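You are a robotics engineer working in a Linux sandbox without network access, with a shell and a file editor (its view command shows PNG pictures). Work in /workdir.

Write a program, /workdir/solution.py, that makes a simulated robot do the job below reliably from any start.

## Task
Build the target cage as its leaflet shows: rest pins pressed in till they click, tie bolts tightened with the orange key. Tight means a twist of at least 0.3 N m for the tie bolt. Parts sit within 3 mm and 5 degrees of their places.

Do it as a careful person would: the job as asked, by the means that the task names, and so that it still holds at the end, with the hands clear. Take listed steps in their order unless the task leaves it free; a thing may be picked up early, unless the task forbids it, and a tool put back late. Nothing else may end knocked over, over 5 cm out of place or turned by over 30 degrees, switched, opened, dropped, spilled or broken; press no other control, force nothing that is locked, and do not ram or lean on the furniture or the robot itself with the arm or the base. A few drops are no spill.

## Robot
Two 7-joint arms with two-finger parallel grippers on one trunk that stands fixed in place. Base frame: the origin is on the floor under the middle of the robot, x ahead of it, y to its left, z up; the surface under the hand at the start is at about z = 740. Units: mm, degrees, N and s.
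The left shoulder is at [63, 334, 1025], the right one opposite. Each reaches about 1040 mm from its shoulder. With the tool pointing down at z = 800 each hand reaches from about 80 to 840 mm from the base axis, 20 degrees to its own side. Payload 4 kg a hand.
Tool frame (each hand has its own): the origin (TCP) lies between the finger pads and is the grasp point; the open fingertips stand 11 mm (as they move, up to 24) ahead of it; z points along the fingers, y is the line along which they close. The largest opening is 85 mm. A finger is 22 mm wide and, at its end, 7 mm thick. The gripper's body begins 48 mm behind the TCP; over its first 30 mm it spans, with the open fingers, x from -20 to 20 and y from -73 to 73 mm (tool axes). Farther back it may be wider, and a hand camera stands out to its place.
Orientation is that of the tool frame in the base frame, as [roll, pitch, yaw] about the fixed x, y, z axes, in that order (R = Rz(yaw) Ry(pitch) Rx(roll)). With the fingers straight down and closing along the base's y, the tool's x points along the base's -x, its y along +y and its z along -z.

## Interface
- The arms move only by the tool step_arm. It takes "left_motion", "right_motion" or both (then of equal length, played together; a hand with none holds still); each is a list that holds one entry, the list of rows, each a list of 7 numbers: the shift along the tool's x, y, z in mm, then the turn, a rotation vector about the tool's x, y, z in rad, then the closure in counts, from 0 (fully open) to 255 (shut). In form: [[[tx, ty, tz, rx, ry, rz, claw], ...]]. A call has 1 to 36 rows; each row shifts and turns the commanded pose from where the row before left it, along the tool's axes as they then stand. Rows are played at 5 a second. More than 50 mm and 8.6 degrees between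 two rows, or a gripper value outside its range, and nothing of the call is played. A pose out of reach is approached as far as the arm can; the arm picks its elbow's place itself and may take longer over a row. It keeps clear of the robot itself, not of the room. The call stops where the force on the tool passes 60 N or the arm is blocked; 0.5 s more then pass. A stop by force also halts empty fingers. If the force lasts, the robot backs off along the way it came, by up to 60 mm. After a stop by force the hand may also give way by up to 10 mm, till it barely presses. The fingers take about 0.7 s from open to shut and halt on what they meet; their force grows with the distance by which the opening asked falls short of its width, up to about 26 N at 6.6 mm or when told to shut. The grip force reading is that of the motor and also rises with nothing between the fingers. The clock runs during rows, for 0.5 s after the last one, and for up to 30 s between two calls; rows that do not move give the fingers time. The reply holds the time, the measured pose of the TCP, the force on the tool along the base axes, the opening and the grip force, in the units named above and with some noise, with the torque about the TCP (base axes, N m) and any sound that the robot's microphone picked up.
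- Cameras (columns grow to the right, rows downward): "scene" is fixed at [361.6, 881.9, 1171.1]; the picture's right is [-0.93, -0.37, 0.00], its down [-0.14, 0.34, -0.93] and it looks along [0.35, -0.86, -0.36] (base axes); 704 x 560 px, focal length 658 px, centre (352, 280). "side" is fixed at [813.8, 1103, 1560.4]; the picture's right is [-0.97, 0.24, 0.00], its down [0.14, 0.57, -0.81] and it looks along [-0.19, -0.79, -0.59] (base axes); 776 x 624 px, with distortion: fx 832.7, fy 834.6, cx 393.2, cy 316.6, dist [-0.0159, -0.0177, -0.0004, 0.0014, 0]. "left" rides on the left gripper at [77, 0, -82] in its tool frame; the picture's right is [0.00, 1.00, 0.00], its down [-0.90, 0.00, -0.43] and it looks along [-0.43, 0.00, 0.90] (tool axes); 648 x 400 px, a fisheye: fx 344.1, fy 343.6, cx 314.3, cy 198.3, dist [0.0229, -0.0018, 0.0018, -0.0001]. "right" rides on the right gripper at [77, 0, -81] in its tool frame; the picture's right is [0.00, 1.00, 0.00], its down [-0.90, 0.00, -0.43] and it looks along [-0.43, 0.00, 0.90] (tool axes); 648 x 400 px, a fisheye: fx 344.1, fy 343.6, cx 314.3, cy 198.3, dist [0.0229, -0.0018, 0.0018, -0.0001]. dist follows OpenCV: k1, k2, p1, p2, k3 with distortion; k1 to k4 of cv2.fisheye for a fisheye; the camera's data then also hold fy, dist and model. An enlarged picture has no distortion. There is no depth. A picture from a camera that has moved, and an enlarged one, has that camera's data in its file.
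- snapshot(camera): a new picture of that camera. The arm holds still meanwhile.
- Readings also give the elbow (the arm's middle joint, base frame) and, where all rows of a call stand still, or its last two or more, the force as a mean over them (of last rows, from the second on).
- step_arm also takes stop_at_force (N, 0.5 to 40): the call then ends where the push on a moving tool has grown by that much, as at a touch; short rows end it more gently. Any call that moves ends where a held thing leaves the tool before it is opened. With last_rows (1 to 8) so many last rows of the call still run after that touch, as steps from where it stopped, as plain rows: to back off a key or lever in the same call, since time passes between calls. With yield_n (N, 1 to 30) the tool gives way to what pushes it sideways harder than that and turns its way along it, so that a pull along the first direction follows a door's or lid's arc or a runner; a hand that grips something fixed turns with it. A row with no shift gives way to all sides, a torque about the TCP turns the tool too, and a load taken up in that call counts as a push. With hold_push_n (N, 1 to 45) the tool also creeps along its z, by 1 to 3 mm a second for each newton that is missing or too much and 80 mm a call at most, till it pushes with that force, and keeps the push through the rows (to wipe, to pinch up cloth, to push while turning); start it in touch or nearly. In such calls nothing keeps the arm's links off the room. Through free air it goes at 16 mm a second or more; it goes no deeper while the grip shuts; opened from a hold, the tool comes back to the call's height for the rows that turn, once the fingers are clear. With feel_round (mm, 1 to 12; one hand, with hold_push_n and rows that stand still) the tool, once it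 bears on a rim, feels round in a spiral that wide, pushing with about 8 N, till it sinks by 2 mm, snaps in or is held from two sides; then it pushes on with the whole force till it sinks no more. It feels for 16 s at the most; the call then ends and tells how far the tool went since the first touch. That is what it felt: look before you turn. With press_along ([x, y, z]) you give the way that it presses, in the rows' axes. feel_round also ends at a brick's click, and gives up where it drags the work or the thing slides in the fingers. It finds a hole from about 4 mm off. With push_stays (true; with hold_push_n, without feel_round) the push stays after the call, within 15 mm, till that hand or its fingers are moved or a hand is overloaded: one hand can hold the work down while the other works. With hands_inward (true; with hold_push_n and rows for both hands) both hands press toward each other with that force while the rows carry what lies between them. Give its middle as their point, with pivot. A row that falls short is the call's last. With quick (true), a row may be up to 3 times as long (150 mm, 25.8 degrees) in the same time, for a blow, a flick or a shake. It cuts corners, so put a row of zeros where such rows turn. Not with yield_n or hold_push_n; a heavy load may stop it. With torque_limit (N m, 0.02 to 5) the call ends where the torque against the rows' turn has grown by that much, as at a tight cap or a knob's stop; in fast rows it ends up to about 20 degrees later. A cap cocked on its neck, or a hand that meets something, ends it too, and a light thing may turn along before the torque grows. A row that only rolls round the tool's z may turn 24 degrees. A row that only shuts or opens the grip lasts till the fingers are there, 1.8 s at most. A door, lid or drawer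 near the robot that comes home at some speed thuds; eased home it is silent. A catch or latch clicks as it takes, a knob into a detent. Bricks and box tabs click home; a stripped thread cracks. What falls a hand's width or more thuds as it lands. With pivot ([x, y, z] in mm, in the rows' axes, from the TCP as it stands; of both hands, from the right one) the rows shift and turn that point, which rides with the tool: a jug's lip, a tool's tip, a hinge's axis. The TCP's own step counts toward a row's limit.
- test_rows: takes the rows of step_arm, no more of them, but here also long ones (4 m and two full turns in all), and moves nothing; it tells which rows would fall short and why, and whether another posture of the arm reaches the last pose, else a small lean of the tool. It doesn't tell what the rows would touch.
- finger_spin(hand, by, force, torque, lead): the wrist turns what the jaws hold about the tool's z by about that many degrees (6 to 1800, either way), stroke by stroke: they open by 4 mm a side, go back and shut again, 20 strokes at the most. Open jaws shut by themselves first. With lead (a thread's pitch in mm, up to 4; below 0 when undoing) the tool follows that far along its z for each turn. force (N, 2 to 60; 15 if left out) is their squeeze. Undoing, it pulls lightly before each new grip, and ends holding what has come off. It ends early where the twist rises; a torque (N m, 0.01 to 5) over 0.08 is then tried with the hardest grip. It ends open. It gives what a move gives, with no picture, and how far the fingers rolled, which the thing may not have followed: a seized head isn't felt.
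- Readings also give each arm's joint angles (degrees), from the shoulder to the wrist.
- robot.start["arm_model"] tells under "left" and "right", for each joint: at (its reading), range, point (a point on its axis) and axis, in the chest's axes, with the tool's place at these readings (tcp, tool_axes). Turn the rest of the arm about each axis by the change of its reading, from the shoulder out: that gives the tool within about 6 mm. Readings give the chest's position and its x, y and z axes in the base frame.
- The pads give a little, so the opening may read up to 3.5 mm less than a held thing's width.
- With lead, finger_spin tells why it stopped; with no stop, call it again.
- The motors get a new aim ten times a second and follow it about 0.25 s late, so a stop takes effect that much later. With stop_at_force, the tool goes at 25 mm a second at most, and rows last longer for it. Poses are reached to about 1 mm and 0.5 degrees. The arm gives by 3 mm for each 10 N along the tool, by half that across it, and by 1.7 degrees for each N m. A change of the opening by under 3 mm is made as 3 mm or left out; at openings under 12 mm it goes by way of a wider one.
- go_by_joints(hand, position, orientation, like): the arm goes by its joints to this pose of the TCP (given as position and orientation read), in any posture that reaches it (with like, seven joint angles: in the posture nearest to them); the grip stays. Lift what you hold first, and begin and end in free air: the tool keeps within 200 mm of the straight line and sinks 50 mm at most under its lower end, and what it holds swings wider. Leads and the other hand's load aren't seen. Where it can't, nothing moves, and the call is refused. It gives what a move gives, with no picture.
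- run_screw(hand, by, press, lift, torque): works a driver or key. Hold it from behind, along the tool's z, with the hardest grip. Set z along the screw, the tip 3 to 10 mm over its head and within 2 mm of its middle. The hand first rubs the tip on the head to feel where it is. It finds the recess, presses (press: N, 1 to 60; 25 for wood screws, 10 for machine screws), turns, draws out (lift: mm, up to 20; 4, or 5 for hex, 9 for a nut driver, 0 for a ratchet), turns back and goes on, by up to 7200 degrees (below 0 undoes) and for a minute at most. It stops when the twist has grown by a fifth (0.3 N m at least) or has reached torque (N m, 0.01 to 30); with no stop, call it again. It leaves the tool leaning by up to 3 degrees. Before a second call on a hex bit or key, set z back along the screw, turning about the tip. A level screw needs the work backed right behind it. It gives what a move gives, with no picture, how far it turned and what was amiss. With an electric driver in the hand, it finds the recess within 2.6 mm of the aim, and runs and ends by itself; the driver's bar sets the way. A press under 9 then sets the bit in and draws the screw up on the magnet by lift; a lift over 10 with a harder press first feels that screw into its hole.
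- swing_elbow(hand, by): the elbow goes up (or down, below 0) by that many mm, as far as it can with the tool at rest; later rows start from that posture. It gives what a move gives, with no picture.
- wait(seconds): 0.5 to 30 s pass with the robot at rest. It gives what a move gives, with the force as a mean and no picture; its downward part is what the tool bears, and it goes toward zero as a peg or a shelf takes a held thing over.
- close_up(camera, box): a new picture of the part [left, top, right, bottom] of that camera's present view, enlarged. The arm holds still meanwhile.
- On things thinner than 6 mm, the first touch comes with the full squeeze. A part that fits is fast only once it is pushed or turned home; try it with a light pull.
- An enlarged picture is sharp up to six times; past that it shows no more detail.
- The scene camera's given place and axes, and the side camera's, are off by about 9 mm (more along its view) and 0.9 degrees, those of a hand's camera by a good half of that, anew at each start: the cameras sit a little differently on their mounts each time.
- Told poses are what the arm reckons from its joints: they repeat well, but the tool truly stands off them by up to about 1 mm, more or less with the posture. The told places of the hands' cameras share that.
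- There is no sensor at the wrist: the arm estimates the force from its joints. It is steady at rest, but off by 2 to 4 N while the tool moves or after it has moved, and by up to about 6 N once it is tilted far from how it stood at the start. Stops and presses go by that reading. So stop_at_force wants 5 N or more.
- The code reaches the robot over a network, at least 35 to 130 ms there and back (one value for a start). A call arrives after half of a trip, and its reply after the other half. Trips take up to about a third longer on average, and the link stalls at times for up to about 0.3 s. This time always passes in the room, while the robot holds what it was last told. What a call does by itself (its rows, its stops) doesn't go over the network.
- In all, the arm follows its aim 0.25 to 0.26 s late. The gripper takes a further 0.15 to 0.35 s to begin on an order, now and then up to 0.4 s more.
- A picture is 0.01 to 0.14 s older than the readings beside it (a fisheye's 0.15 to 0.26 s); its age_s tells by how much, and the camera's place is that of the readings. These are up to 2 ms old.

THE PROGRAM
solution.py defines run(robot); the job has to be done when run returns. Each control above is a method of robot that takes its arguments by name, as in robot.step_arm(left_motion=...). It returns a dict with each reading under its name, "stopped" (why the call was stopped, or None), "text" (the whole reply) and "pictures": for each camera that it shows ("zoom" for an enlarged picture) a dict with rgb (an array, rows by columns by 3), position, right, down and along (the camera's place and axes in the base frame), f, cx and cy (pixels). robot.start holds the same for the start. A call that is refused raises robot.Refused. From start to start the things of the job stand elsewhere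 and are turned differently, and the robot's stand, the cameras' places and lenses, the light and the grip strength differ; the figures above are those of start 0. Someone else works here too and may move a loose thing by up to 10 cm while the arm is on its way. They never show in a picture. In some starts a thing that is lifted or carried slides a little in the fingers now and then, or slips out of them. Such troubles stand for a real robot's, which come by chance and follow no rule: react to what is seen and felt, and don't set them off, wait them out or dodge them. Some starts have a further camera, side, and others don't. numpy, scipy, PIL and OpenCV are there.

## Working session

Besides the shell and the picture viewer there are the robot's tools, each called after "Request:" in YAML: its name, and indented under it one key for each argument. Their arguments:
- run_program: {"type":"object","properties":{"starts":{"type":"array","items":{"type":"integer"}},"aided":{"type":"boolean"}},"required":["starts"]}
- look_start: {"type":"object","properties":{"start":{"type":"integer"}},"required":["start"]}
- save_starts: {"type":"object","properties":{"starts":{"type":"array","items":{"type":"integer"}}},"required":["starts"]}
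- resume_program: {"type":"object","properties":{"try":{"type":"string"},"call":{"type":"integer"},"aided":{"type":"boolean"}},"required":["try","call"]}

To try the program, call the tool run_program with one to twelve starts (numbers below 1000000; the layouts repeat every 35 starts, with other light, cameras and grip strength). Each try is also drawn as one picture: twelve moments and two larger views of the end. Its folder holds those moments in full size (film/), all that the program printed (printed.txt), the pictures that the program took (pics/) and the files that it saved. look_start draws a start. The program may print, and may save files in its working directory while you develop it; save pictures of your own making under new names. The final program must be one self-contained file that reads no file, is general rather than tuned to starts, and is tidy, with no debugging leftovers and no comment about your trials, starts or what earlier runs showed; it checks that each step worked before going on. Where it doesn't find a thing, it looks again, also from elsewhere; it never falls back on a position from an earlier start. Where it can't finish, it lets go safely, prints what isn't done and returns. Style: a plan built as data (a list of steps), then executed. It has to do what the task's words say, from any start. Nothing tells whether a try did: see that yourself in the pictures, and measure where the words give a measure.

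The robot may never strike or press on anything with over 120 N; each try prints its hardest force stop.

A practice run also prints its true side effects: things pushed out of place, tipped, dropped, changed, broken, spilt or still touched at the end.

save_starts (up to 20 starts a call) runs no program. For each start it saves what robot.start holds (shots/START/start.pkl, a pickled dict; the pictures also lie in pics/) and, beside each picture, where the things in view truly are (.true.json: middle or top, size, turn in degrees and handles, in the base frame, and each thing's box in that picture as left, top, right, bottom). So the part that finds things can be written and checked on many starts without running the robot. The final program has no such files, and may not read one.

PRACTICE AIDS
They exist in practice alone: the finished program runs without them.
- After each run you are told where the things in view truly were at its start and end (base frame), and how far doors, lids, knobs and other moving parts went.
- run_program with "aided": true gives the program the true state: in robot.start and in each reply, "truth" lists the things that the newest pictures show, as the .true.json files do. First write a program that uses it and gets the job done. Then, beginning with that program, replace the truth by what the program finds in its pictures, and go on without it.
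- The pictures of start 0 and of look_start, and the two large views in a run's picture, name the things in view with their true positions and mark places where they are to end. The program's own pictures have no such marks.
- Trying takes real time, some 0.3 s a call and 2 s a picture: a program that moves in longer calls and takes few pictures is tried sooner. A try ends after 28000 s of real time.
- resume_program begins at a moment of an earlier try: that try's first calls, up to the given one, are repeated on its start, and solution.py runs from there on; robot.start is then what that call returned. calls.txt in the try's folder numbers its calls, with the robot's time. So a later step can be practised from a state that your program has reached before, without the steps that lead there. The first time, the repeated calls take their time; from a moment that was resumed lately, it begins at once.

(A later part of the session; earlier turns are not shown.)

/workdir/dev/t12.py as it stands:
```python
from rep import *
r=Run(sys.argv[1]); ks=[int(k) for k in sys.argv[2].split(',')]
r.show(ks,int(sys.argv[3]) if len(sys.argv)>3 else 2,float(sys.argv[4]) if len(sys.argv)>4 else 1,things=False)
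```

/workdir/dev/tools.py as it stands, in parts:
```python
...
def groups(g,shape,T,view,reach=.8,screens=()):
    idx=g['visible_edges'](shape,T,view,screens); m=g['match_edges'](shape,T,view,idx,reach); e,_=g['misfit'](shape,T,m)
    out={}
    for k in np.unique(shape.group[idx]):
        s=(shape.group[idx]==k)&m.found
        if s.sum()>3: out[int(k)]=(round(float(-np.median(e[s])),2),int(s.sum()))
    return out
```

Request:
run_program:
  starts: [36,38,44,59,35,68,63,37,52,69]
  aided: true

```text
start 36: the program ran to its end; ended at 1082 s after 808 calls; force stops 0; side effects: none; picture: runs/023_start36/film.png
truly, at the start (base frame, mm): cage base plate middle [715.0, 14.0, 747.0], turned -90.0 degrees; hexagon post middle [561.0, 127.0, 770.0], turned -83.0 degrees; hexagon post middle [560.0, 16.0, 770.0], turned 142.0 degrees; hexagon post middle [477.0, 246.0, 770.0], turned 73.0 degrees; hexagon post middle [419.0, -67.0, 770.0], turned 8.0 degrees; hexagon post middle [539.0, 295.0, 770.0], turned -53.0 degrees; hexagon post middle [831.0, 259.0, 770.0], turned 93.0 degrees; hexagon post middle [485.0, 293.0, 770.0], turned 73.0 degrees; hexagon post middle [438.0, 158.0, 770.0], turned 154.0 degrees; long cage bar middle [460.0, 20.0, 748.0], turned -90.0 degrees; short cage bar middle [459.0, -156.0, 748.0], turned -81.0 degrees; long cage bar middle [512.0, 55.0, 748.0], turned -92.0 degrees; short cage bar middle [627.0, 47.0, 748.0], turned -85.0 degrees; tie bolt middle [687.0, -198.0, 814.0], turned -90.0 degrees; tie bolt middle [687.0, -262.0, 814.0], turned -90.0 degrees; tie bolt middle [747.0, -197.0, 814.0], turned -90.0 degrees
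truly, at the end (base frame, mm): cage base plate middle [715.0, 14.0, 747.0], turned -90.0 degrees; hexagon post middle [750.0, 94.0, 837.0], turned -90.0 degrees; hexagon post middle [679.0, -66.0, 776.0], turned 150.0 degrees; hexagon post middle [782.0, -18.0, 751.0], turned -180.0 degrees; hexagon post middle [750.0, 94.0, 776.0], turned 30.0 degrees; hexagon post middle [678.0, 94.0, 776.0], turned -91.0 degrees; hexagon post middle [750.0, -66.0, 776.0], turned -90.0 degrees; hexagon post middle [678.0, 94.0, 837.0], turned 31.0 degrees; hexagon post middle [680.0, -66.0, 837.0], turned 150.0 degrees; long cage bar middle [679.0, 14.0, 807.0], turned -90.0 degrees; short cage bar middle [715.0, 94.0, 868.0], turned 0.0 degrees; long cage bar middle [750.0, 14.0, 807.0], turned 90.0 degrees; short cage bar middle [746.0, -114.0, 752.0], turned 24.0 degrees; tie bolt middle [751.0, 94.0, 819.0], turned -44.0 degrees; tie bolt middle [687.0, -262.0, 814.0], turned -90.0 degrees; tie bolt middle [756.0, -124.0, 764.0], turned 108.0 degrees
leaflet step 2: the rest pin at 0, 16 on the plate: the left arm did not get through: stopped in row 12 (left hand): the held thing left the tool; the commanded pose is now the measured one
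leaflet step 2: the rest pin at -34, -12 on the plate: the rest pin does not go into its place
leaflet step 2: the rest pin at 34, -12 on the plate: the rest pin can't be brought to its place as it sits in the fingers
leaflet step 3: the post at -80, 36 on the plate: the left arm did not get through: stopped in row 4 (left hand): the held thing left the tool; the commanded pose is now the measured one
leaflet step 5: the post at 80, -36 on the plate: the right arm did not get through: stopped in row 6 (right hand): the held thing left the tool; the commanded pose is now the measured one
leaflet step 7: the tie bolt at 80, 36 on the plate: the tie bolt is not where it was put
leaflet step 5: the post at 80, 36 on the plate: there is no way to bring a post to its seat
[1821| 137|t1081|c808|v218] GIVE UP dev stop
[1821| 137|t1081|c808|v218] end

start 38: the program ran to its end; ended at 3094 s after 897 calls; force stops 0; side effects: tc key is still touched; picture: runs/023_start38/film.png
truly, at the start (base frame, mm): cage base plate middle [693.0, 63.0, 747.0], turned -85.0 degrees; hexagon post middle [480.0, 272.0, 770.0], turned -131.0 degrees; hexagon post middle [436.0, -65.0, 770.0], turned 34.0 degrees; hexagon post middle [666.0, 199.0, 770.0], turned -88.0 degrees; hexagon post middle [524.0, 180.0, 770.0], turned 128.0 degrees; hexagon post middle [467.0, 213.0, 770.0], turned 169.0 degrees; hexagon post middle [777.0, 228.0, 760.0], turned -90.0 degrees; hexagon post middle [540.0, 354.0, 760.0], turned -32.0 degrees; hexagon post middle [799.0, 367.0, 770.0], turned 95.0 degrees; long cage bar middle [459.0, 78.0, 748.0], turned -89.0 degrees; short cage bar middle [579.0, -19.0, 748.0], turned -101.0 degrees; long cage bar middle [526.0,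 34.0, 748.0], turned -87.0 degrees; short cage bar middle [577.0, 98.0, 748.0], turned -95.0 degrees; tie bolt middle [644.0, -126.0, 814.0], turned -83.0 degrees; tie bolt middle [652.0, -190.0, 814.0], turned -83.0 degrees; tie bolt middle [704.0, -119.0, 814.0], turned -83.0 degrees
truly, at the end (base frame, mm): cage base plate middle [497.0, 15.0, 747.0], turned -86.0 degrees; hexagon post middle [455.0, 93.0, 837.0], turned -92.0 degrees; hexagon post middle [466.0, -67.0, 776.0], turned 22.0 degrees; hexagon post middle [456.0, 93.0, 776.0], turned -93.0 degrees; hexagon post middle [528.0, 98.0, 776.0], turned 154.0 degrees; hexagon post middle [466.0, -67.0, 837.0], turned 153.0 degrees; hexagon post middle [539.0, -62.0, 776.0], turned -86.0 degrees; hexagon post middle [538.0, -61.0, 837.0], turned 157.0 degrees; hexagon post middle [528.0, 98.0, 837.0], turned 152.0 degrees; long cage bar middle [533.0, 18.0, 807.0], turned -86.0 degrees; short cage bar middle [502.0, -64.0, 868.0], turned -175.0 degrees; long cage bar middle [461.0, 12.0, 807.0], turned -86.0 degrees; short cage bar middle [492.0, 95.0, 868.0], turned -176.0 degrees; tie bolt middle [528.0, 98.0, 815.0], turned -61.0 degrees; tie bolt middle [538.0, -62.0, 815.0], turned -77.0 degrees; tie bolt middle [456.0, 93.0, 816.0], turned 92.0 degrees
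leaflet step 2: the rest pin at 0, 16 on the plate: the left arm did not get through: stopped in row 13 (left hand): the held thing left the tool; the commanded pose is now the measured one
[8249| 104|t3094|c897|v212] GIVE UP tighten the tie bolt at -80, -36 fails again and again
[8249| 104|t3094|c897|v212] end

start 44: the program ran to its end; ended at 2056 s after 707 calls; force stops 0; side effects: tc key is still touched; picture: runs/023_start44/film.png
truly, at the start (base frame, mm): cage base plate middle [654.0, -92.0, 747.0], turned -81.0 degrees; hexagon post middle [536.0, -65.0, 770.0], turned -155.0 degrees; hexagon post middle [427.0, -221.0, 770.0], turned 161.0 degrees; hexagon post middle [552.0, 10.0, 770.0], turned -112.0 degrees; hexagon post middle [776.0, 162.0, 770.0], turned -101.0 degrees; hexagon post middle [370.0, -5.0, 770.0], turned -2.0 degrees; hexagon post middle [681.0, 45.0, 770.0], turned -92.0 degrees; hexagon post middle [386.0, 163.0, 770.0], turned -2.0 degrees; hexagon post middle [546.0, 205.0, 760.0], turned -4.0 degrees; long cage bar middle [421.0, -78.0, 748.0], turned -86.0 degrees; short cage bar middle [553.0, -182.0, 748.0], turned -95.0 degrees; long cage bar middle [473.0, -74.0, 748.0], turned -93.0 degrees; short cage bar middle [409.0, 84.0, 748.0], turned 51.0 degrees; tie bolt middle [625.0, -287.0, 814.0], turned -90.0 degrees; tie bolt middle [625.0, -351.0, 814.0], turned -90.0 degrees; tie bolt middle [685.0, -286.0, 814.0], turned -90.0 degrees
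truly, at the end (base frame, mm): cage base plate middle [594.0, -124.0, 747.0], turned -80.0 degrees; hexagon post middle [643.0, -197.0, 837.0], turned 159.0 degrees; hexagon post middle [616.0, -39.0, 837.0], turned 160.0 degrees; hexagon post middle [643.0, -197.0, 776.0], turned -80.0 degrees; hexagon post middle [545.0, -52.0, 837.0], turned -85.0 degrees; hexagon post middle [545.0, -52.0, 776.0], turned 35.0 degrees; hexagon post middle [616.0, -39.0, 776.0], turned -80.0 degrees; hexagon post middle [572.0, -209.0, 776.0], turned -86.0 degrees; hexagon post middle [572.0, -210.0, 837.0], turned -83.0 degrees; long cage bar middle [630.0, -118.0, 807.0], turned -80.0 degrees; short cage bar middle [608.0, -203.0, 868.0], turned -169.0 degrees; long cage bar middle [558.0, -131.0, 807.0], turned -80.0 degrees; short cage bar middle [581.0, -45.0, 868.0], turned 10.0 degrees; tie bolt middle [616.0, -39.0, 817.0], turned -167.0 degrees; tie bolt middle [545.0, -51.0, 819.0], turned -126.0 degrees; tie bolt middle [572.0, -209.0, 819.0], turned -83.0 degrees
[4366|  98|t2056|c707|v172] GIVE UP tighten the tie bolt at -80, 36 fails again and again
[4366|  98|t2056|c707|v172] end

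start 59: the program ran to its end; ended at 954 s after 620 calls; force stops 0; side effects: none; picture: runs/023_start59/film.png
truly, at the start (base frame, mm): cage base plate middle [711.0, 55.0, 747.0], turned -89.0 degrees; hexagon post middle [622.0, 187.0, 770.0], turned -6.0 degrees; hexagon post middle [690.0, 188.0, 770.0], turned -179.0 degrees; hexagon post middle [529.0, 335.0, 770.0], turned 134.0 degrees; hexagon post middle [846.0, 358.0, 770.0], turned 135.0 degrees; hexagon post middle [842.0, 258.0, 751.0], turned -72.0 degrees; hexagon post middle [817.0, -28.0, 770.0], turned 16.0 degrees; hexagon post middle [756.0, 180.0, 756.0], turned -1.0 degrees; hexagon post middle [684.0, 352.0, 751.0], turned -37.0 degrees; long cage bar middle [511.0, 44.0, 748.0], turned -91.0 degrees; short cage bar middle [626.0, 2.0, 748.0], turned -90.0 degrees; long cage bar middle [569.0, 23.0, 748.0], turned -81.0 degrees; short cage bar middle [504.0, 205.0, 748.0], turned 2.0 degrees; tie bolt middle [651.0, -121.0, 814.0], turned -87.0 degrees; tie bolt middle [655.0, -185.0, 814.0], turned -87.0 degrees; tie bolt middle [711.0, -117.0, 814.0], turned -87.0 degrees
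truly, at the end (base frame, mm): cage base plate middle [710.0, 56.0, 747.0], turned -88.0 degrees; hexagon post middle [744.0, 136.0, 837.0], turned 32.0 degrees; hexagon post middle [672.0, 134.0, 776.0], turned 152.0 degrees; hexagon post middle [672.0, 134.0, 837.0], turned 151.0 degrees; hexagon post middle [744.0, 136.0, 776.0], turned 152.0 degrees; hexagon post middle [677.0, -26.0, 837.0], turned -88.0 degrees; hexagon post middle [748.0, -24.0, 837.0], turned 31.0 degrees; hexagon post middle [748.0, -23.0, 776.0], turned -88.0 degrees; hexagon post middle [677.0, -26.0, 776.0], turned 152.0 degrees; long cage bar middle [675.0, 54.0, 807.0], turned -88.0 degrees; short cage bar middle [708.0, 135.0, 868.0], turned 2.0 degrees; long cage bar middle [746.0, 56.0, 807.0], turned -89.0 degrees; short cage bar middle [713.0, -25.0, 868.0], turned 2.0 degrees; tie bolt middle [744.0, 137.0, 819.0], turned -29.0 degrees; tie bolt middle [655.0, -185.0, 814.0], turned -87.0 degrees; tie bolt middle [711.0, -117.0, 814.0], turned -87.0 degrees
leaflet step 7: the tie bolt at -80, 36 on the plate: the tie bolt has left the fingers
[1671| 226|t954|c620|v158] GIVE UP not to be found: tie bolt
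[1671| 226|t954|c620|v158] end

start 35: the program ran to its end; ended at 1549 s after 799 calls; force stops 1, the hardest at 64 N; side effects: none; picture: runs/023_start35/film.png
truly, at the start (base frame, mm): cage base plate middle [682.0, 91.0, 747.0], turned -93.0 degrees; hexagon post middle [519.0, 254.0, 770.0], turned 64.0 degrees; hexagon post middle [672.0, 238.0, 770.0], turned -144.0 degrees; hexagon post middle [497.0, 368.0, 770.0], turned 132.0 degrees; hexagon post middle [565.0, 256.0, 751.0], turned -15.0 degrees; hexagon post middle [754.0, 235.0, 751.0], turned 163.0 degrees; hexagon post middle [473.0, 304.0, 770.0], turned 91.0 degrees; hexagon post middle [884.0, 370.0, 770.0], turned -4.0 degrees; hexagon post middle [811.0, 442.0, 770.0], turned -180.0 degrees; long cage bar middle [451.0, 137.0, 748.0], turned -102.0 degrees; short cage bar middle [583.0, 69.0, 748.0], turned -96.0 degrees; long cage bar middle [522.0, 128.0, 748.0], turned -95.0 degrees; short cage bar middle [591.0, 193.0, 748.0], turned -94.0 degrees; tie bolt middle [616.0, -59.0, 814.0], turned -89.0 degrees; tie bolt middle [618.0, -123.0, 814.0], turned -89.0 degrees; tie bolt middle [676.0, -57.0, 814.0], turned -89.0 degrees
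truly, at the end (base frame, mm): cage base plate middle [687.0, 104.0, 747.0], turned -151.0 degrees; hexagon post middle [599.0, 97.0, 837.0], turned -31.0 degrees; hexagon post middle [774.0, 110.0, 776.0], turned 89.0 degrees; hexagon post middle [740.0, 173.0, 837.0], turned 88.0 degrees; hexagon post middle [633.0, 34.0, 776.0], turned -152.0 degrees; hexagon post middle [599.0, 97.0, 776.0], turned -153.0 degrees; hexagon post middle [740.0, 173.0, 776.0], turned -28.0 degrees; hexagon post middle [774.0, 110.0, 837.0], turned -35.0 degrees; hexagon post middle [633.0, 34.0, 837.0], turned 88.0 degrees; long cage bar middle [669.0, 135.0, 807.0], turned -151.0 degrees; short cage bar middle [757.0, 142.0, 868.0], turned -62.0 degrees; long cage bar middle [703.0, 71.0, 807.0], turned -152.0 degrees; short cage bar middle [616.0, 66.0, 868.0], turned -62.0 degrees; tie bolt middle [740.0, 174.0, 815.0], turned -164.0 degrees; tie bolt middle [633.0, 34.0, 815.0], turned -147.0 degrees; tie bolt middle [774.0, 110.0, 815.0], turned -149.0 degrees
leaflet step 5: the post at -80, 36 on the plate: the post is not where it was put
put the key back: the left arm did not get through: stopped in row 14 (left hand): the arm was blocked; the commanded pose is now the measured one
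put the key back: there is no way to bring the key to the rack
put the key back: there is no way to bring the key to the rack
put the key back: there is no way to bring the key to the rack
put the key back: there is no way to bring the key to the rack
[3320|  84|t1549|c799|v196] GIVE UP put the key back fails again and again
[3320|  84|t1549|c799|v196] end

start 68: the program ran to its end; ended at 1505 s after 857 calls; force stops 0; side effects: none; picture: runs/023_start68/film.png
truly, at the start (base frame, mm): cage base plate middle [638.0, 102.0, 747.0], turned -86.0 degrees; hexagon post middle [446.0, 332.0, 770.0], turned -36.0 degrees; hexagon post middle [501.0, 296.0, 776.0], turned -90.0 degrees; hexagon post middle [733.0, 381.0, 770.0], turned 156.0 degrees; hexagon post middle [559.0, 296.0, 776.0], turned -90.0 degrees; hexagon post middle [386.0, 325.0, 770.0], turned 102.0 degrees; hexagon post middle [586.0, 399.0, 770.0], turned 70.0 degrees; hexagon post middle [655.0, 239.0, 751.0], turned 173.0 degrees; hexagon post middle [408.0, 384.0, 770.0], turned 75.0 degrees; long cage bar middle [384.0, -67.0, 748.0], turned 101.0 degrees; short cage bar middle [511.0, 72.0, 748.0], turned -84.0 degrees; long cage bar middle [459.0, 113.0, 748.0], turned 90.0 degrees; short cage bar middle [518.0, 208.0, 748.0], turned -90.0 degrees; tie bolt middle [646.0, -68.0, 814.0], turned -89.0 degrees; tie bolt middle [647.0, -132.0, 814.0], turned -89.0 degrees; tie bolt middle [706.0, -67.0, 814.0], turned -89.0 degrees
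truly, at the end (base frame, mm): cage base plate middle [558.0, 264.0, 747.0], turned -142.0 degrees; hexagon post middle [600.0, 341.0, 837.0], turned -141.0 degrees; hexagon post middle [472.0, 244.0, 776.0], turned -148.0 degrees; hexagon post middle [516.0, 186.0, 776.0], turned 98.0 degrees; hexagon post middle [643.0, 284.0, 776.0], turned -143.0 degrees; hexagon post middle [472.0, 244.0, 837.0], turned 99.0 degrees; hexagon post middle [643.0, 284.0, 837.0], turned -22.0 degrees; hexagon post middle [516.0, 186.0, 837.0], turned 98.0 degrees; hexagon post middle [599.0, 341.0, 776.0], turned -23.0 degrees; long cage bar middle [580.0, 235.0, 807.0], turned 38.0 degrees; short cage bar middle [621.0, 312.0, 868.0], turned -53.0 degrees; long cage bar middle [536.0, 292.0, 807.0], turned 37.0 degrees; short cage bar middle [494.0, 215.0, 868.0], turned -53.0 degrees; tie bolt middle [599.0, 341.0, 819.0], turned -103.0 degrees; tie bolt middle [643.0, 284.0, 815.0], turned -139.0 degrees; tie bolt middle [516.0, 186.0, 815.0], turned -164.0 degrees
leaflet step 7: the tie bolt at 80, 36 on the plate: the fingers did not get the tie bolt
tighten the tie bolt at -80, -36: the plate is not where it was
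[2991| 232|t1505|c857|v208] GIVE UP not to be found: key
[2991| 232|t1505|c857|v208] end

start 63: the program ran to its end; ended at 256 s after 111 calls; force stops 0; side effects: none; picture: runs/023_start63/film.png
truly, at the start (base frame, mm): cage base plate middle [693.0, 7.0, 747.0], turned -81.0 degrees; hexagon post middle [609.0, 303.0, 770.0], turned 12.0 degrees; hexagon post middle [684.0, 303.0, 760.0], turned -18.0 degrees; hexagon post middle [488.0, 147.0, 770.0], turned 4.0 degrees; hexagon post middle [485.0, 277.0, 770.0], turned -23.0 degrees; hexagon post middle [736.0, 150.0, 770.0], turned 129.0 degrees; hexagon post middle [828.0, 338.0, 770.0], turned 9.0 degrees; hexagon post middle [725.0, 254.0, 776.0], turned -90.0 degrees; hexagon post middle [649.0, 146.0, 770.0], turned 107.0 degrees; long cage bar middle [473.0, -38.0, 748.0], turned -91.0 degrees; short cage bar middle [580.0, -52.0, 748.0], turned 88.0 degrees; long cage bar middle [518.0, 20.0, 748.0], turned -90.0 degrees; short cage bar middle [579.0, 94.0, 748.0], turned -75.0 degrees; tie bolt middle [690.0, -164.0, 814.0], turned -89.0 degrees; tie bolt middle [691.0, -228.0, 814.0], turned -89.0 degrees; tie bolt middle [750.0, -162.0, 814.0], turned -89.0 degrees
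truly, at the end (base frame, mm): cage base plate middle [693.0, 7.0, 747.0], turned -81.0 degrees; hexagon post middle [609.0, 303.0, 770.0], turned 12.0 degrees; hexagon post middle [684.0, 303.0, 760.0], turned -18.0 degrees; hexagon post middle [488.0, 147.0, 770.0], turned 4.0 degrees; hexagon post middle [485.0, 277.0, 770.0], turned -23.0 degrees; hexagon post middle [736.0, 150.0, 770.0], turned 129.0 degrees; hexagon post middle [828.0, 338.0, 770.0], turned 9.0 degrees; hexagon post middle [725.0, 254.0, 776.0], turned -90.0 degrees; hexagon post middle [649.0, 146.0, 770.0], turned 107.0 degrees; long cage bar middle [473.0, -38.0, 748.0], turned -91.0 degrees; short cage bar middle [580.0, -52.0, 748.0], turned 88.0 degrees; long cage bar middle [518.0, 20.0, 748.0], turned -90.0 degrees; short cage bar middle [579.0, 94.0, 748.0], turned -75.0 degrees; tie bolt middle [690.0, -164.0, 814.0], turned -89.0 degrees; tie bolt middle [691.0, -228.0, 814.0], turned -89.0 degrees; tie bolt middle [750.0, -162.0, 814.0], turned -89.0 degrees
[ 550| 171|t256|c111|v29] GIVE UP not to be found: post
[ 550| 171|t256|c111|v29] end

start 37: the program ran to its end; ended at 996 s after 698 calls; force stops 0; side effects: none; picture: runs/023_start37/film.png
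truly, at the start (base frame, mm): cage base plate middle [665.0, -17.0, 747.0], turned -87.0 degrees; hexagon post middle [859.0, 234.0, 770.0], turned 140.0 degrees; hexagon post middle [455.0, 84.0, 770.0], turned -98.0 degrees; hexagon post middle [452.0, 208.0, 770.0], turned 154.0 degrees; hexagon post middle [473.0, 153.0, 770.0], turned 38.0 degrees; hexagon post middle [630.0, 96.0, 760.0], turned 140.0 degrees; hexagon post middle [757.0, -76.0, 770.0], turned 70.0 degrees; hexagon post middle [553.0, 247.0, 770.0], turned -156.0 degrees; hexagon post middle [725.0, 146.0, 776.0], turned -90.0 degrees; long cage bar middle [450.0, -77.0, 748.0], turned -102.0 degrees; short cage bar middle [552.0, -91.0, 748.0], turned -90.0 degrees; long cage bar middle [510.0, -36.0, 748.0], turned -90.0 degrees; short cage bar middle [577.0, 29.0, 748.0], turned -90.0 degrees; tie bolt middle [686.0, -208.0, 814.0], turned -95.0 degrees; tie bolt middle [681.0, -271.0, 814.0], turned -95.0 degrees; tie bolt middle [746.0, -213.0, 814.0], turned -95.0 degrees
truly, at the end (base frame, mm): cage base plate middle [666.0, -16.0, 747.0], turned -87.0 degrees; hexagon post middle [706.0, -94.0, 776.0], turned 153.0 degrees; hexagon post middle [706.0, -94.0, 837.0], turned -88.0 degrees; hexagon post middle [627.0, 62.0, 776.0], turned 152.0 degrees; hexagon post middle [699.0, 65.0, 837.0], turned 30.0 degrees; hexagon post middle [698.0, 65.0, 776.0], turned -88.0 degrees; hexagon post middle [634.0, -98.0, 776.0], turned 31.0 degrees; hexagon post middle [634.0, -98.0, 837.0], turned 152.0 degrees; hexagon post middle [626.0, 62.0, 837.0], turned -88.0 degrees; long cage bar middle [702.0, -14.0, 807.0], turned -87.0 degrees; short cage bar middle [662.0, 63.0, 868.0],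 turned 3.0 degrees; long cage bar middle [630.0, -18.0, 807.0], turned -87.0 degrees; short cage bar middle [669.0, -96.0, 868.0], turned 3.0 degrees; tie bolt middle [612.0, -100.0, 816.0], turned -88.0 degrees; tie bolt middle [699.0, 65.0, 819.0], turned 2.0 degrees; tie bolt middle [706.0, -95.0, 819.0], turned -97.0 degrees
leaflet step 3: the post at -80, 36 on the plate: the left arm did not get through: stopped in row 17 (left hand): the held thing left the tool; the commanded pose is now the measured one
leaflet step 7: the tie bolt at 80, -36 on the plate: the tie bolt is not where it was put
leaflet step 7: the tie bolt at -80, -36 on the plate: there is no way to bring a tie bolt to its seat
leaflet step 7: the tie bolt at -80, -36 on the plate: there is no way to bring a tie bolt to its seat
leaflet step 7: the tie bolt at -80, -36 on the plate: there is no way to bring a tie bolt to its seat
leaflet step 7: the tie bolt at -80, -36 on the plate: there is no way to bring a tie bolt to its seat
leaflet step 7: the tie bolt at -80, -36 on the plate: there is no way to bring a tie bolt to its seat
[1846| 107|t996|c698|v180] GIVE UP dev stop
[1846| 107|t996|c698|v180] end

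start 52: the program ran to its end; ended at 279 s after 113 calls; force stops 0; side effects: none; picture: runs/023_start52/film.png
truly, at the start (base frame, mm): cage base plate middle [678.0, 70.0, 747.0], turned -90.0 degrees; hexagon post middle [536.0, 353.0, 751.0], turned -147.0 degrees; hexagon post middle [777.0, 270.0, 759.0], turned -55.0 degrees; hexagon post middle [610.0, 348.0, 770.0], turned -174.0 degrees; hexagon post middle [499.0, 268.0, 770.0], turned 33.0 degrees; hexagon post middle [655.0, 354.0, 760.0], turned 42.0 degrees; hexagon post middle [761.0, -29.0, 770.0], turned -113.0 degrees; hexagon post middle [441.0, 319.0, 770.0], turned 18.0 degrees; hexagon post middle [829.0, 348.0, 770.0], turned -144.0 degrees; long cage bar middle [436.0, 115.0, 748.0], turned -78.0 degrees; short cage bar middle [584.0, -11.0, 748.0], turned -91.0 degrees; long cage bar middle [518.0, 68.0, 748.0], turned -89.0 degrees; short cage bar middle [588.0, 139.0, 748.0], turned -91.0 degrees; tie bolt middle [599.0, -131.0, 814.0], turned -89.0 degrees; tie bolt middle [601.0, -195.0, 814.0], turned -89.0 degrees; tie bolt middle [659.0, -129.0, 814.0], turned -89.0 degrees
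truly, at the end (base frame, mm): cage base plate middle [678.0, 70.0, 747.0], turned -90.0 degrees; hexagon post middle [536.0, 353.0, 751.0], turned -147.0 degrees; hexagon post middle [777.0, 270.0, 759.0], turned -55.0 degrees; hexagon post middle [610.0, 348.0, 770.0], turned -174.0 degrees; hexagon post middle [499.0, 268.0, 770.0], turned 33.0 degrees; hexagon post middle [655.0, 354.0, 760.0], turned 42.0 degrees; hexagon post middle [761.0, -29.0, 770.0], turned -113.0 degrees; hexagon post middle [441.0, 319.0, 770.0], turned 18.0 degrees; hexagon post middle [829.0, 348.0, 770.0], turned -144.0 degrees; long cage bar middle [436.0, 115.0, 748.0], turned -78.0 degrees; short cage bar middle [584.0, -11.0, 748.0], turned -91.0 degrees; long cage bar middle [518.0, 68.0, 748.0], turned -89.0 degrees; short cage bar middle [588.0, 139.0, 748.0], turned -91.0 degrees; tie bolt middle [599.0, -131.0, 814.0], turned -89.0 degrees; tie bolt middle [601.0, -195.0, 814.0], turned -89.0 degrees; tie bolt middle [659.0, -129.0, 814.0], turned -89.0 degrees
[ 502| 179|t279|c113|v29] GIVE UP not to be found: post
[ 502| 179|t279|c113|v29] end

start 69: the program ran to its end; ended at 574 s after 422 calls; force stops 0; side effects: none; picture: runs/023_start69/film.png
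truly, at the start (base frame, mm): cage base plate middle [561.0, -470.0, 747.0], turned -131.0 degrees; hexagon post middle [717.0, -218.0, 770.0], turned -44.0 degrees; hexagon post middle [663.0, -179.0, 770.0], turned 60.0 degrees; hexagon post middle [537.0, -269.0, 751.0], turned -53.0 degrees; hexagon post middle [622.0, -140.0, 770.0], turned 66.0 degrees; hexagon post middle [714.0, -425.0, 770.0], turned 94.0 degrees; hexagon post middle [520.0, -193.0, 770.0], turned -72.0 degrees; hexagon post middle [754.0, -398.0, 770.0], turned 113.0 degrees; hexagon post middle [889.0, -413.0, 770.0], turned 33.0 degrees; long cage bar middle [421.0, -294.0, 748.0], turned 32.0 degrees; short cage bar middle [444.0, -441.0, 748.0], turned -135.0 degrees; long cage bar middle [444.0, -368.0, 748.0], turned -137.0 degrees; short cage bar middle [542.0, -346.0, 748.0], turned -134.0 degrees; tie bolt middle [442.0, -595.0, 814.0], turned -124.0 degrees; tie bolt middle [406.0, -648.0, 814.0], turned -124.0 degrees; tie bolt middle [492.0, -628.0, 814.0], turned -124.0 degrees
truly, at the end (base frame, mm): cage base plate middle [561.0, -470.0, 747.0], turned -131.0 degrees; hexagon post middle [482.0, -506.0, 776.0], turned -132.0 degrees; hexagon post middle [587.0, -386.0, 776.0], turned -12.0 degrees; hexagon post middle [641.0, -435.0, 837.0], turned -130.0 degrees; hexagon post middle [536.0, -555.0, 776.0], turned -11.0 degrees; hexagon post middle [588.0, -387.0, 837.0], turned 109.0 degrees; hexagon post middle [641.0, -434.0, 776.0], turned -132.0 degrees; hexagon post middle [536.0, -555.0, 837.0], turned 109.0 degrees; hexagon post middle [889.0, -413.0, 770.0], turned 33.0 degrees; long cage bar middle [535.0, -446.0, 807.0], turned 48.0 degrees; short cage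 bar middle [642.0, -250.0, 762.0], turned 150.0 degrees; long cage bar middle [588.0, -495.0, 807.0], turned -131.0 degrees; short cage bar middle [536.0, -376.0, 748.0], turned -134.0 degrees; tie bolt middle [442.0, -595.0, 814.0], turned -124.0 degrees; tie bolt middle [406.0, -648.0, 814.0], turned -124.0 degrees; tie bolt middle [492.0, -628.0, 814.0], turned -124.0 degrees
leaflet step 2: the rest pin at 0, 16 on the plate: the short bar is not where it was
leaflet step 5: the post at 80, -36 on the plate: there is no way to bring a post to its seat
leaflet step 5: the post at 80, -36 on the plate: there is no way to bring a post to its seat
leaflet step 5: the post at 80, -36 on the plate: there is no way to bring a post to its seat
leaflet step 5: the post at 80, -36 on the plate: there is no way to bring a post to its seat
leaflet step 5: the post at 80, -36 on the plate: there is no way to bring a post to its seat
[ 902|  58|t574|c422|v113] GIVE UP leaflet step 5: the post at 80, -36 on the plate fails again and again
[ 902|  58|t574|c422|v113] end
```

```bash
cd /workdir; cat > dev/scr.sh <<'E'
#!/bin/bash
# tightening part of a log, compact
python3 - "$@" <<'P'
import sys,re
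run=sys.argv[1]; a=float(sys.argv[2]) if len(sys.argv)>2 else 0; b=float(sys.argv[3]) if len(sys.argv)>3 else 1e9
on=False; rolls=[]
for l in open(f'/workdir/runs/{run}/log.txt'):
    m=re.match(r'\[ *\d+\| *\d+\|t(\d+)\|c(\d+)\|v(-?\d+)\] (.*)',l)
    if not m: continue
    t,c,v,s=m.groups()
    on=on or 'STEP tighten' in s
    if not on or not a<=int(t)<=b or 'test_rows' in s or s=='CK' or s.startswith('idle') or s.startswith('  ! run_screw'): continue
    if s.startswith('roll'):
        p=s.replace('[',' ').replace(']',' ').replace(',',' ').split(); rolls.append(f'{p[1]}/{p[2]}'); last=s; continue
    if rolls: print('   rolls',' '.join(rolls),'|',last[:90]); rolls=[]
    if s.startswith('screw'):
        d=dict(x.split(': ',1) for x in s[6:].split(' | ') if ': ' in x); h='left' if float(d['left_grip_width'])<40 else 'right'
        s='screw '+' '.join(d.get(k,'') for k in ('turned','stopped',h+'_position',h+'_orientation',h+'_force',h+'_grip_width',h+'_finger_force'))+' j '+d[h+'_joint angles']
    print(f't{t} c{c} v{v}',s.replace(', ',' ')[:210])
P
E
chmod +x dev/scr.sh; dev/scr.sh 023_start38 0 1900
```

```text
t796 c583 v145 STEP tighten the tie bolt at -80 36
t796 c584 v145 slide right long bar (0 0 0) 20.0 0.37 [-205.41 -43.66 0.0 0.0 0.0 0.0]
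t802 c588 v146 take long bar right 20.0 1.0 216 [0.03 -0.21 -0.04 0.27 -0.02 -0.17] | err [0.8 -0.4 1.4] -86.0 0
t807 c591 v146 grip 24.0 [0.03 -0.21 1.66]
t818 c594 v146 slid [11.7 2.43 -1.44] None [7.7 -3.75 1.66 0.07 -0.53 -0.01]
t822 c601 v149 holder plate 0.81 1413 1731 [0.16 -0.2 0.25] -85.95 0.02 | err [1.0 0.4 1.7] -86.0 0
t822 c601 v149 STEP tighten the tie bolt at -80 36
t826 c605 v150 take key right 0.0 1.0 122 [0.11 0.46 0.67 -0.25 -0.05 0.11]
t832 c608 v150 grip 15.6 [-0.66 -0.14 -0.44]
t833 c609 v150 STEP tighten the tie bolt at -80 36
t837 c612 v151 load key 0.82 95 [0.2 0.16 -0.32 -0.16 0.71 -0.04]
t837 c613 v152 holder plate 0.73 1335 1897 [0.38 0.46 -0.06] -85.86 0.02 | err [1.4 0.9 1.4] -86.0 0
t837 c613 v152 bolt 0.35 41 [-0.22 -0.37 0.05] tip [1.17 0.41 90.1] 0.63
t907 c617 v152 screw 724.0  [422.5 635.5 1076.4] [179.9 0.1 39.9] [2.7 -0.3 1.4] 20.8 0.0 j [-37.8 22.5 3.9 72.5 -1.6 85.1 1.7]
t909 c618 v152 STEP tighten the tie bolt at -80 36
t912 c621 v153 load key 0.79 93 [0.02 -0.09 -0.13 0.18 0.6 0.23]
t912 c622 v154 holder plate 0.75 1362 1898 [0.05 0.04 -0.09] -85.87 0.03 | err [1.4 0.9 1.4] -86.0 0
t912 c622 v154 bolt 0.51 48 [0.3 0.17 -0.0] tip [2.09 0.06 89.95] 1.21
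t959 c626 v154 screw 384.0 the twist has grown [422.4 635.5 1076.4] [179.9 0.1 39.9] [1.2 0.5 1.5] 20.8 0.1 j [-37.8 22.5 4.0 72.5 -1.6 85.1 1.7]
   rolls 0.38/0.0 0.58/0.0 | roll 0.58 0.0 [1.3, 1.6, 0.9] [0.0, 0.4] -123.8  
t966 c632 v154 STEP tighten the tie bolt at 80 36
t969 c635 v155 load key 0.82 95 [-0.15 -0.03 4.1 -0.17 0.14 -0.04]
t969 c636 v156 holder plate 0.8 1322 1738 [-0.98 -0.31 0.09] -85.39 0.03 | err [0.4 0.6 1.6] -86.0 0
t969 c636 v156 bolt 0.4 43 [0.48 -0.1 -0.01] tip [2.16 0.28 94.05] 1.37
t1035 c640 v156 screw 0.0 the bit has found no recess [422.4 635.6 1076.4] [179.9 0.1 39.9] [2.2 -0.5 0.4] 20.8 0.0 j [-37.8 22.5 4.0 72.5 -1.6 85.1 1.7]
t1036 c641 v156 STEP tighten the tie bolt at 80 36
t1043 c644 v157 load key 0.89 103 [-0.1 0.21 0.06 -0.07 -0.14 -0.27]
t1043 c645 v158 holder plate 0.78 1282 1751 [0.14 0.07 0.06] -85.39 0.02 | err [0.6 0.7 1.5] -86.0 0
t1043 c645 v158 bolt 0.4 45 [0.04 -0.38 0.06] tip [1.85 0.6 94.11] 1.24
t1109 c649 v158 screw 0.0 the bit has found no recess [422.4 635.5 1076.4] [179.9 0.1 39.9] [1.2 -2.0 0.3] 20.8 0.1 j [-37.8 22.5 4.0 72.5 -1.6 85.1 1.7]
t1110 c650 v158 STEP tighten the tie bolt at 80 36
t1118 c653 v159 load key 0.84 97 [-0.32 -0.01 3.55 -0.02 0.19 -0.02]
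t1118 c654 v160 holder plate 0.78 1258 1718 [0.24 0.01 0.03] -85.34 0.03 | err [0.8 0.7 1.5] -86.0 0
t1118 c654 v160 bolt 0.4 43 [0.32 -0.11 -0.0] tip [1.82 0.62 97.66] 1.43
t1184 c658 v160 screw 0.0 the bit has found no recess [422.5 635.5 1076.4] [179.9 0.1 39.9] [1.2 0.4 1.2] 20.8 0.0 j [-37.8 22.5 4.1 72.5 -1.6 85.1 1.7]
t1186 c659 v160 STEP tighten the tie bolt at 80 36
t1192 c662 v161 load key 0.89 100 [-0.06 0.0 -0.04 0.03 -0.39 0.0]
t1192 c663 v162 holder plate 0.79 1296 1728 [0.14 -0.28 0.03] -85.35 0.03 | err [1.0 0.4 1.5] -86.0 0
t1192 c663 v162 bolt 0.46 50 [0.14 -0.34 0.04] tip [1.17 0.58 97.63] 1.04
t1258 c667 v162 screw 0.0 the bit has found no recess [422.4 635.6 1076.4] [179.9 0.1 39.9] [0.5 0.7 -0.6] 20.8 0.0 j [-37.7 22.5 4.1 72.5 -1.6 85.1 1.8]
t1260 c668 v162 STEP tighten the tie bolt at 80 36
t1267 c671 v163 load key 0.87 97 [-0.02 -0.01 -0.07 -0.0 -0.05 0.0]
t1267 c672 v164 holder plate 0.8 1290 1690 [-0.08 0.21 0.06] -85.45 0.02 | err [0.9 -0.4 1.5] -86.0 0
t1267 c672 v164 bolt 0.5 53 [0.24 -0.39 0.04] tip [1.08 0.58 97.56] 0.99
t1333 c676 v164 screw 0.0 the bit has found no recess [422.5 635.5 1076.4] [179.9 0.1 39.9] [1.0 -0.2 1.4] 20.8 0.1 j [-37.7 22.5 4.2 72.5 -1.7 85.1 1.8]
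t1334 c677 v164 STEP tighten the tie bolt at 80 36
t1341 c680 v165 load key 0.87 104 [-0.07 0.04 0.03 0.04 -0.06 -0.07]
t1341 c681 v166 holder plate 0.8 1285 1699 [0.23 -0.16 0.01] -85.39 0.02 | err [1.1 -0.5 1.5] -86.0 0
t1341 c681 v166 bolt 0.59 62 [0.11 -0.27 0.05] tip [0.93 0.56 97.58] 0.93
t1407 c685 v166 screw 0.0 the bit has found no recess [422.4 635.5 1076.4] [179.9 0.1 39.9] [0.8 0.6 1.4] 20.8 0.0 j [-37.7 22.5 4.2 72.5 -1.7 85.1 1.8]
t1408 c686 v166 STEP tighten the tie bolt at 80 36
t1416 c689 v167 load key 0.84 101 [-0.03 0.01 -0.04 -0.02 0.17 -0.02]
t1416 c690 v168 holder plate 0.8 1293 1686 [-0.16 -0.08 0.05] -85.36 0.03 | err [1.0 -0.6 1.5] -86.0 0
t1416 c690 v168 bolt 0.53 54 [0.2 -0.13 0.04] tip [1.15 0.6 97.54] 1.1
t1481 c694 v168 screw 0.0 the bit has found no recess [422.4 635.5 1076.4] [179.9 0.1 39.9] [-0.9 0.1 0.6] 20.8 0.1 j [-37.7 22.5 4.2 72.5 -1.7 85.1 1.8]
t1483 c695 v168 STEP tighten the tie bolt at 80 36
t1490 c698 v169 load key 0.9 102 [-0.05 -0.07 -0.05 -0.02 -0.29 0.13]
t1490 c699 v170 holder plate 0.8 1269 1677 [0.15 0.09 0.03] -85.38 0.03 | err [1.1 -0.5 1.5] -86.0 0
t1490 c699 v170 bolt 0.53 55 [0.15 -0.18 0.05] tip [0.67 0.57 97.5] 0.83
t1556 c703 v170 screw 0.0 the bit has found no recess [422.5 635.5 1076.4] [179.9 0.1 39.9] [1.6 -1.6 1.9] 20.8 0.1 j [-37.6 22.5 4.3 72.5 -1.7 85.1 1.8]
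t1557 c704 v170 STEP tighten the tie bolt at 80 36
t1565 c707 v171 load key 0.86 99 [-0.04 0.06 -0.01 0.04 0.05 -0.1]
t1565 c708 v172 holder plate 0.79 1278 1687 [-0.51 0.05 0.04] -85.3 0.03 | err [0.6 -0.5 1.5] -86.0 0
t1565 c708 v172 bolt 0.57 57 [0.35 -0.09 0.03] tip [0.71 0.56 97.49] 0.87
t1631 c712 v172 screw 0.0 the bit has found no recess [422.5 635.5 1076.4] [179.9 0.1 39.9] [2.0 0.1 2.4] 20.8 0.0 j [-37.6 22.5 4.3 72.5 -1.7 85.1 1.8]
t1632 c713 v172 STEP tighten the tie bolt at 80 36
t1640 c716 v173 load key 0.85 105 [-0.04 0.02 0.0 -0.0 0.11 -0.04]
t1640 c717 v174 holder plate 0.79 1283 1710 [0.22 -0.34 0.02] -85.31 0.03 | err [0.8 -0.8 1.5] -86.0 0
t1640 c717 v174 bolt 0.59 58 [0.14 -0.1 0.06] tip [0.84 0.58 97.49] 0.98
t1706 c721 v174 screw 0.0 the bit has found no recess [422.5 635.5 1076.4] [179.9 0.1 39.9] [0.9 -0.3 0.8] 20.8 0.1 j [-37.6 22.5 4.4 72.5 -1.7 85.1 1.8]
t1708 c722 v174 STEP tighten the tie bolt at 80 36
t1715 c725 v175 load key 0.88 100 [-0.08 -0.08 0.0 -0.04 -0.14 0.14]
t1715 c726 v176 holder plate 0.79 1262 1685 [-0.11 0.51 0.05] -85.37 0.03 | err [0.7 -0.3 1.5] -86.0 0
t1715 c726 v176 bolt 0.61 62 [0.31 -0.02 0.05] tip [0.54 0.56 97.5] 0.85
t1781 c730 v176 screw 0.0 the bit has found no recess [422.4 635.6 1076.4] [179.9 0.1 39.9] [1.1 0.6 2.5] 20.8 0.1 j [-37.6 22.5 4.4 72.5 -1.8 85.1 1.8]
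t1782 c731 v176 STEP tighten the tie bolt at 80 36
t1790 c734 v177 load key 0.86 101 [-0.08 0.07 -0.02 -0.01 -0.08 -0.09]
t1790 c735 v178 holder plate 0.79 1279 1704 [0.32 0.01 0.04] -85.38 0.03 | err [1.0 -0.3 1.5] -86.0 0
t1790 c735 v178 bolt 0.63 64 [0.67 0.07 0.01] tip [0.34 0.65 97.48] 0.78
t1856 c739 v178 screw 0.0 the bit has found no recess [422.4 635.6 1076.4] [179.9 0.1 39.9] [1.1 -0.1 0.5] 20.8 0.1 j [-37.5 22.5 4.4 72.6 -1.8 85.1 1.9]
t1857 c740 v178 STEP tighten the tie bolt at 80 36
t1866 c743 v179 load key 0.87 99 [-0.03 -0.07 -0.01 0.01 0.09 0.12]
t1866 c744 v180 holder plate 0.8 1310 1710 [-0.35 -0.3 0.02] -85.53 0.03 | err [0.7 0.4 1.5] -86.0 0
t1866 c744 v180 bolt 0.66 64 [0.57 0.1 0.01] tip [0.43 0.56 97.46] 0.86
```

```bash
cd /workdir; sed -i "s/h='left' if float(d\['left_grip_width'\])<40 else 'right'/h='left' if float(d['left_finger_force'])>5 else 'right'/" dev/scr.sh; dev/scr.sh 023_start38 900 3100 | grep "screw\|STEP\|roll" | awk '/STEP/{s=$0; next} {print}' | cut -c1-200 | awk 'NR<8 || NR>13'; echo; dev/scr.sh 023_start44 | grep -v "STEP\|holder" | cut -c1-200 | head -24;  grep -h screw runs/023_start38/log.txt | sed -n 4p | sed 's/.*right_elbow//'
```

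```text
t907 c617 v152 screw 724.0  [527.1 97.9 981.0] [-179.9 -0.3 64.7] [-0.2 0.8 0.8] 15.6 39.1 j [61.9 57.8 68.4 44.3 126.9 -99.2 -136.1]
t959 c626 v154 screw 384.0 the twist has grown [527.8 98.1 978.3] [179.9 -0.2 82.5] [-0.5 1.3 0.9] 16.0 38.5 j [61.9 58.0 68.0 44.3 127.2 -98.9 -118.5]
   rolls 0.38/0.0 0.58/0.0 | roll 0.58 0.0 [1.3, 1.6, 0.9] [0.0, 0.4] -123.8  
t1035 c640 v156 screw 0.0 the bit has found no recess [534.4 -62.6 986.5] [179.6 -1.6 -149.2] [-0.7 1.4 0.7] 15.6 38.9 j [56.5 44.0 58.1 68.4 144.1 -87.2 26.6]
t1109 c649 v158 screw 0.0 the bit has found no recess [535.5 -65.2 989.5] [179.5 -1.5 -116.6] [-0.2 1.5 1.7] 16.0 38.8 j [49.6 39.1 40.4 67.7 156.4 -82.7 51.1]
t1184 c658 v160 screw 0.0 the bit has found no recess [537.1 -63.6 990.2] [179.5 -1.5 -149.7] [-0.3 2.0 0.6] 16.0 39.2 j [55.3 43.6 56.5 67.3 145.0 -87.5 25.5]
t1258 c667 v162 screw 0.0 the bit has found no recess [537.7 -61.5 989.1] [179.7 -1.6 -149.1] [-0.6 2.0 1.2] 16.0 39.1 j [56.3 44.8 59.2 67.0 143.2 -88.4 26.9]
t1781 c730 v176 screw 0.0 the bit has found no recess [539.8 -64.1 987.6] [179.5 -1.6 -113.8] [0.0 0.6 0.9] 16.0 39.4 j [48.3 39.4 38.4 66.7 157.4 -82.6 53.0]
t1856 c739 v178 screw 0.0 the bit has found no recess [535.5 -63.7 987.3] [179.6 -1.5 -95.4] [0.3 0.5 1.7] 16.0 38.4 j [45.7 37.3 30.7 68.2 162.9 -80.1 67.6]
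t1910 c748 v180 screw 348.0 the twist has grown [538.1 -61.7 981.3] [179.4 -0.6 126.4] [-0.6 1.5 1.5] 16.0 38.1 j [56.7 42.9 56.9 70.9 144.2 -83.4 -57.4]
   rolls 0.1/0.0 0.64/0.0 | roll 0.64 0.0 [-0.3, 1.5, 2.3] [0.2, 0.7] -62.5  
t1985 c761 v182 screw 0.0 the bit has found no recess [454.0 87.6 989.9] [179.7 -2.3 -88.2] [0.2 0.8 2.7] 16.0 38.9 j [59.8 41.6 27.5 58.7 163.7 -84.9 55.3]
t2061 c770 v184 screw 0.0 the bit has found no recess [454.6 87.8 989.4] [179.8 -2.6 -101.4] [0.9 1.5 1.7] 16.0 39.0 j [63.2 43.4 36.6 58.1 157.5 -87.1 45.8]
t2135 c779 v186 screw 0.0 the bit has found no recess [455.9 90.3 989.6] [179.9 -1.9 -117.9] [-0.9 0.5 0.8] 16.0 38.8 j [69.0 47.3 53.8 58.3 144.7 -90.9 36.5]
t2210 c788 v188 screw 0.0 the bit has found no recess [451.5 88.9 989.5] [179.9 -2.1 -80.0] [0.5 0.3 2.3] 16.0 39.0 j [64.0 42.4 36.2 59.9 158.3 -85.1 66.7]
t2285 c797 v190 screw 0.0 the bit has found no recess [457.0 88.0 989.2] [179.8 -1.9 -121.1] [0.0 1.3 1.7] 16.0 39.5 j [69.1 47.5 55.1 58.6 143.6 -91.2 34.3]
t2360 c806 v192 screw 0.0 the bit has found no recess [451.0 87.6 984.0] [-180.0 -2.4 -102.0] [0.4 0.4 1.8] 16.0 38.7 j [65.5 43.9 40.7 59.9 154.8 -86.4 46.9]
t2434 c815 v194 screw 0.0 the bit has found no recess [451.5 86.6 988.5] [179.9 -2.4 -77.2] [0.2 0.3 1.3] 16.0 38.9 j [62.7 41.7 32.8 60.3 160.9 -84.3 68.1]
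t2510 c824 v196 screw 0.0 the bit has found no recess [454.7 89.4 989.0] [-179.9 -2.3 -132.2] [-0.9 -0.9 1.6] 16.0 38.7 j [69.7 48.3 56.9 58.1 142.3 -92.3 23.5]
t2585 c833 v198 screw 0.0 the bit has found no recess [452.2 87.1 988.9] [179.9 -2.0 -80.2] [0.0 -0.3 2.0] 16.0 38.5 j [64.0 42.3 36.5 60.3 158.1 -84.9 66.9]
t2660 c842 v200 screw 0.0 the bit has found no recess [456.2 91.0 988.4] [179.9 -2.4 -108.0] [0.0 -0.6 1.1] 16.0 38.8 j [68.6 47.3 52.5 57.6 145.9 -90.9 45.5]
t2735 c851 v202 screw 0.0 the bit has found no recess [453.6 85.5 984.5] [179.6 -2.4 -77.5] [0.8 -0.5 1.5] 16.0 39.0 j [63.5 42.6 35.6 60.4 158.8 -84.6 69.4]
t2810 c860 v204 screw 0.0 the bit has found no recess [455.5 89.8 988.7] [179.9 -2.4 -131.6] [-0.4 0.0 2.4] 16.0 39.0 j [69.4 48.5 56.8 57.7 142.1 -92.6 24.1]
t2885 c869 v206 screw 0.0 the bit has found no recess [454.5 91.4 988.4] [180.0 -2.1 -113.7] [0.4 0.4 2.4] 16.0 39.1 j [70.5 48.6 57.9 58.3 142.0 -92.1 42.0]
t2956 c878 v208 screw 130.0  [452.2 92.4 994.0] [179.8 -2.4 53.6] [0.2 -0.2 1.0] 16.0 39.0 j [78.1 54.1 80.9 64.9 124.8 -95.6 -140.3]
t3023 c887 v210 screw 211.0  [458.5 91.4 987.2] [-178.2 -2.6 49.7] [0.6 0.9 0.7] 16.0 38.7 j [75.8 53.2 77.1 64.8 125.3 -94.4 -144.0]
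t3092 c896 v212 screw 0.0 the bit has found no recess [455.1 92.5 981.9] [-179.4 -2.7 -113.0] [0.1 0.4 2.0] 16.0 39.0 j [70.0 48.6 55.4 58.2 144.1 -90.8 41.4]

t701 c517 v131 slide right long bar (0 0 0) 10.0 0.03 [-66.22 -35.21 0.0 0.0 0.0 0.0]
t706 c520 v132 take long bar right 10.0 1.0 213 [0.47 -0.02 0.05 -0.11 -0.01 -0.09] | err [0.4 -1.1 -1.1] -81.0 0
t711 c523 v132 grip 24.0 [-0.15 -0.33 0.46]
t716 c525 v132 slid [8.69 5.94 -1.02] None [5.86 2.7 1.46 0.11 -0.68 0.41]
t725 c536 v136 take key right 0.0 1.0 122 [0.0 0.54 0.63 -0.77 -0.1 -0.07]
t731 c539 v136 grip 15.7 [0.02 0.64 -0.21]
t737 c543 v137 load key 0.86 98 [0.05 0.14 -0.04 -0.02 -0.01 -0.06]
t737 c544 v138 bolt 0.29 39 [-0.13 -0.03 0.01] tip [-1.08 0.17 90.6] 0.31
t805 c548 v138 screw 784.0  [642.3 -197.0 979.5] [-180.0 -0.8 28.4] [0.4 0.7 -1.7] 15.7 36.0 j [38.5 53.7 69.9 58.0 130.1 -94.0 -137.1]
t809 c552 v139 load key 0.86 102 [0.09 -0.03 -0.16 0.05 0.15 -0.0]
t809 c553 v140 bolt 0.56 50 [0.69 -0.13 -0.04] tip [-0.77 0.06 90.44] 0.17
t851 c557 v140 screw 357.0 the twist has grown [642.5 -197.6 972.8] [179.7 -0.5 150.9] [-0.5 0.9 0.0] 15.9 35.9 j [32.0 48.1 48.1 57.0 145.8 -87.4 -22.4]
   rolls 0.0/0.0 -0.03/0.0 0.51/0.0 | roll 0.51 0.0 [-2.3, 0.3, -0.9] [-0.0, 0.5] -30.3  
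t862 c566 v141 load key 0.84 94 [-0.06 -0.08 -0.22 0.13 0.15 -0.03]
t862 c567 v142 bolt 0.23 35 [-0.24 0.39 0.01] tip [-0.61 -0.22 90.22] 0.16
t927 c571 v142 screw 0.0 the bit has found no recess [615.4 -43.7 981.2] [-179.2 -1.8 -118.6] [-1.2 0.7 0.0] 15.7 36.2 j [40.9 51.1 38.8 44.3 152.6 -92.1 46.5]
t936 c575 v143 load key 0.84 95 [0.03 0.07 -0.14 -0.02 0.39 0.04]
t936 c576 v144 bolt 0.3 40 [-0.19 0.48 0.0] tip [0.01 -0.12 90.08] 0.4
t1002 c580 v144 screw 0.0 the bit has found no recess [613.2 -41.8 981.2] [-179.0 -1.9 -140.5] [-1.4 0.6 0.0] 15.7 35.5 j [45.6 55.1 57.6 44.0 137.6 -97.3 30.3]
t1010 c584 v145 load key 0.81 97 [-0.0 -0.06 -0.05 -0.07 0.28 0.17]
t1010 c585 v146 bolt 0.31 42 [-0.07 0.44 -0.0] tip [0.42 -0.09 90.04] 0.66
t1077 c589 v146 screw 0.0 the bit has found no recess [611.4 -45.0 981.2] [-179.3 -1.6 -99.7] [-1.3 1.2 -1.2] 15.7 35.8 j [43.4 50.7 43.9 47.4 149.3 -91.1 67.7]
t1086 c593 v147 load key 0.81 96 [-0.02 0.02 -0.06 0.01 0.09 0.03]
t1086 c594 v148 bolt 0.25 37 [-0.12 0.43 -0.0] tip [0.53 -0.09 89.97] 0.75
[2182|  90|t1035|c640|v156]   ! run_screw None the bit has found no recess
```

```bash
cd /workdir; python3 dev/t12.py 023_start38 151,153,155,157,165,179 3 .75
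```

```text
(no output)
```

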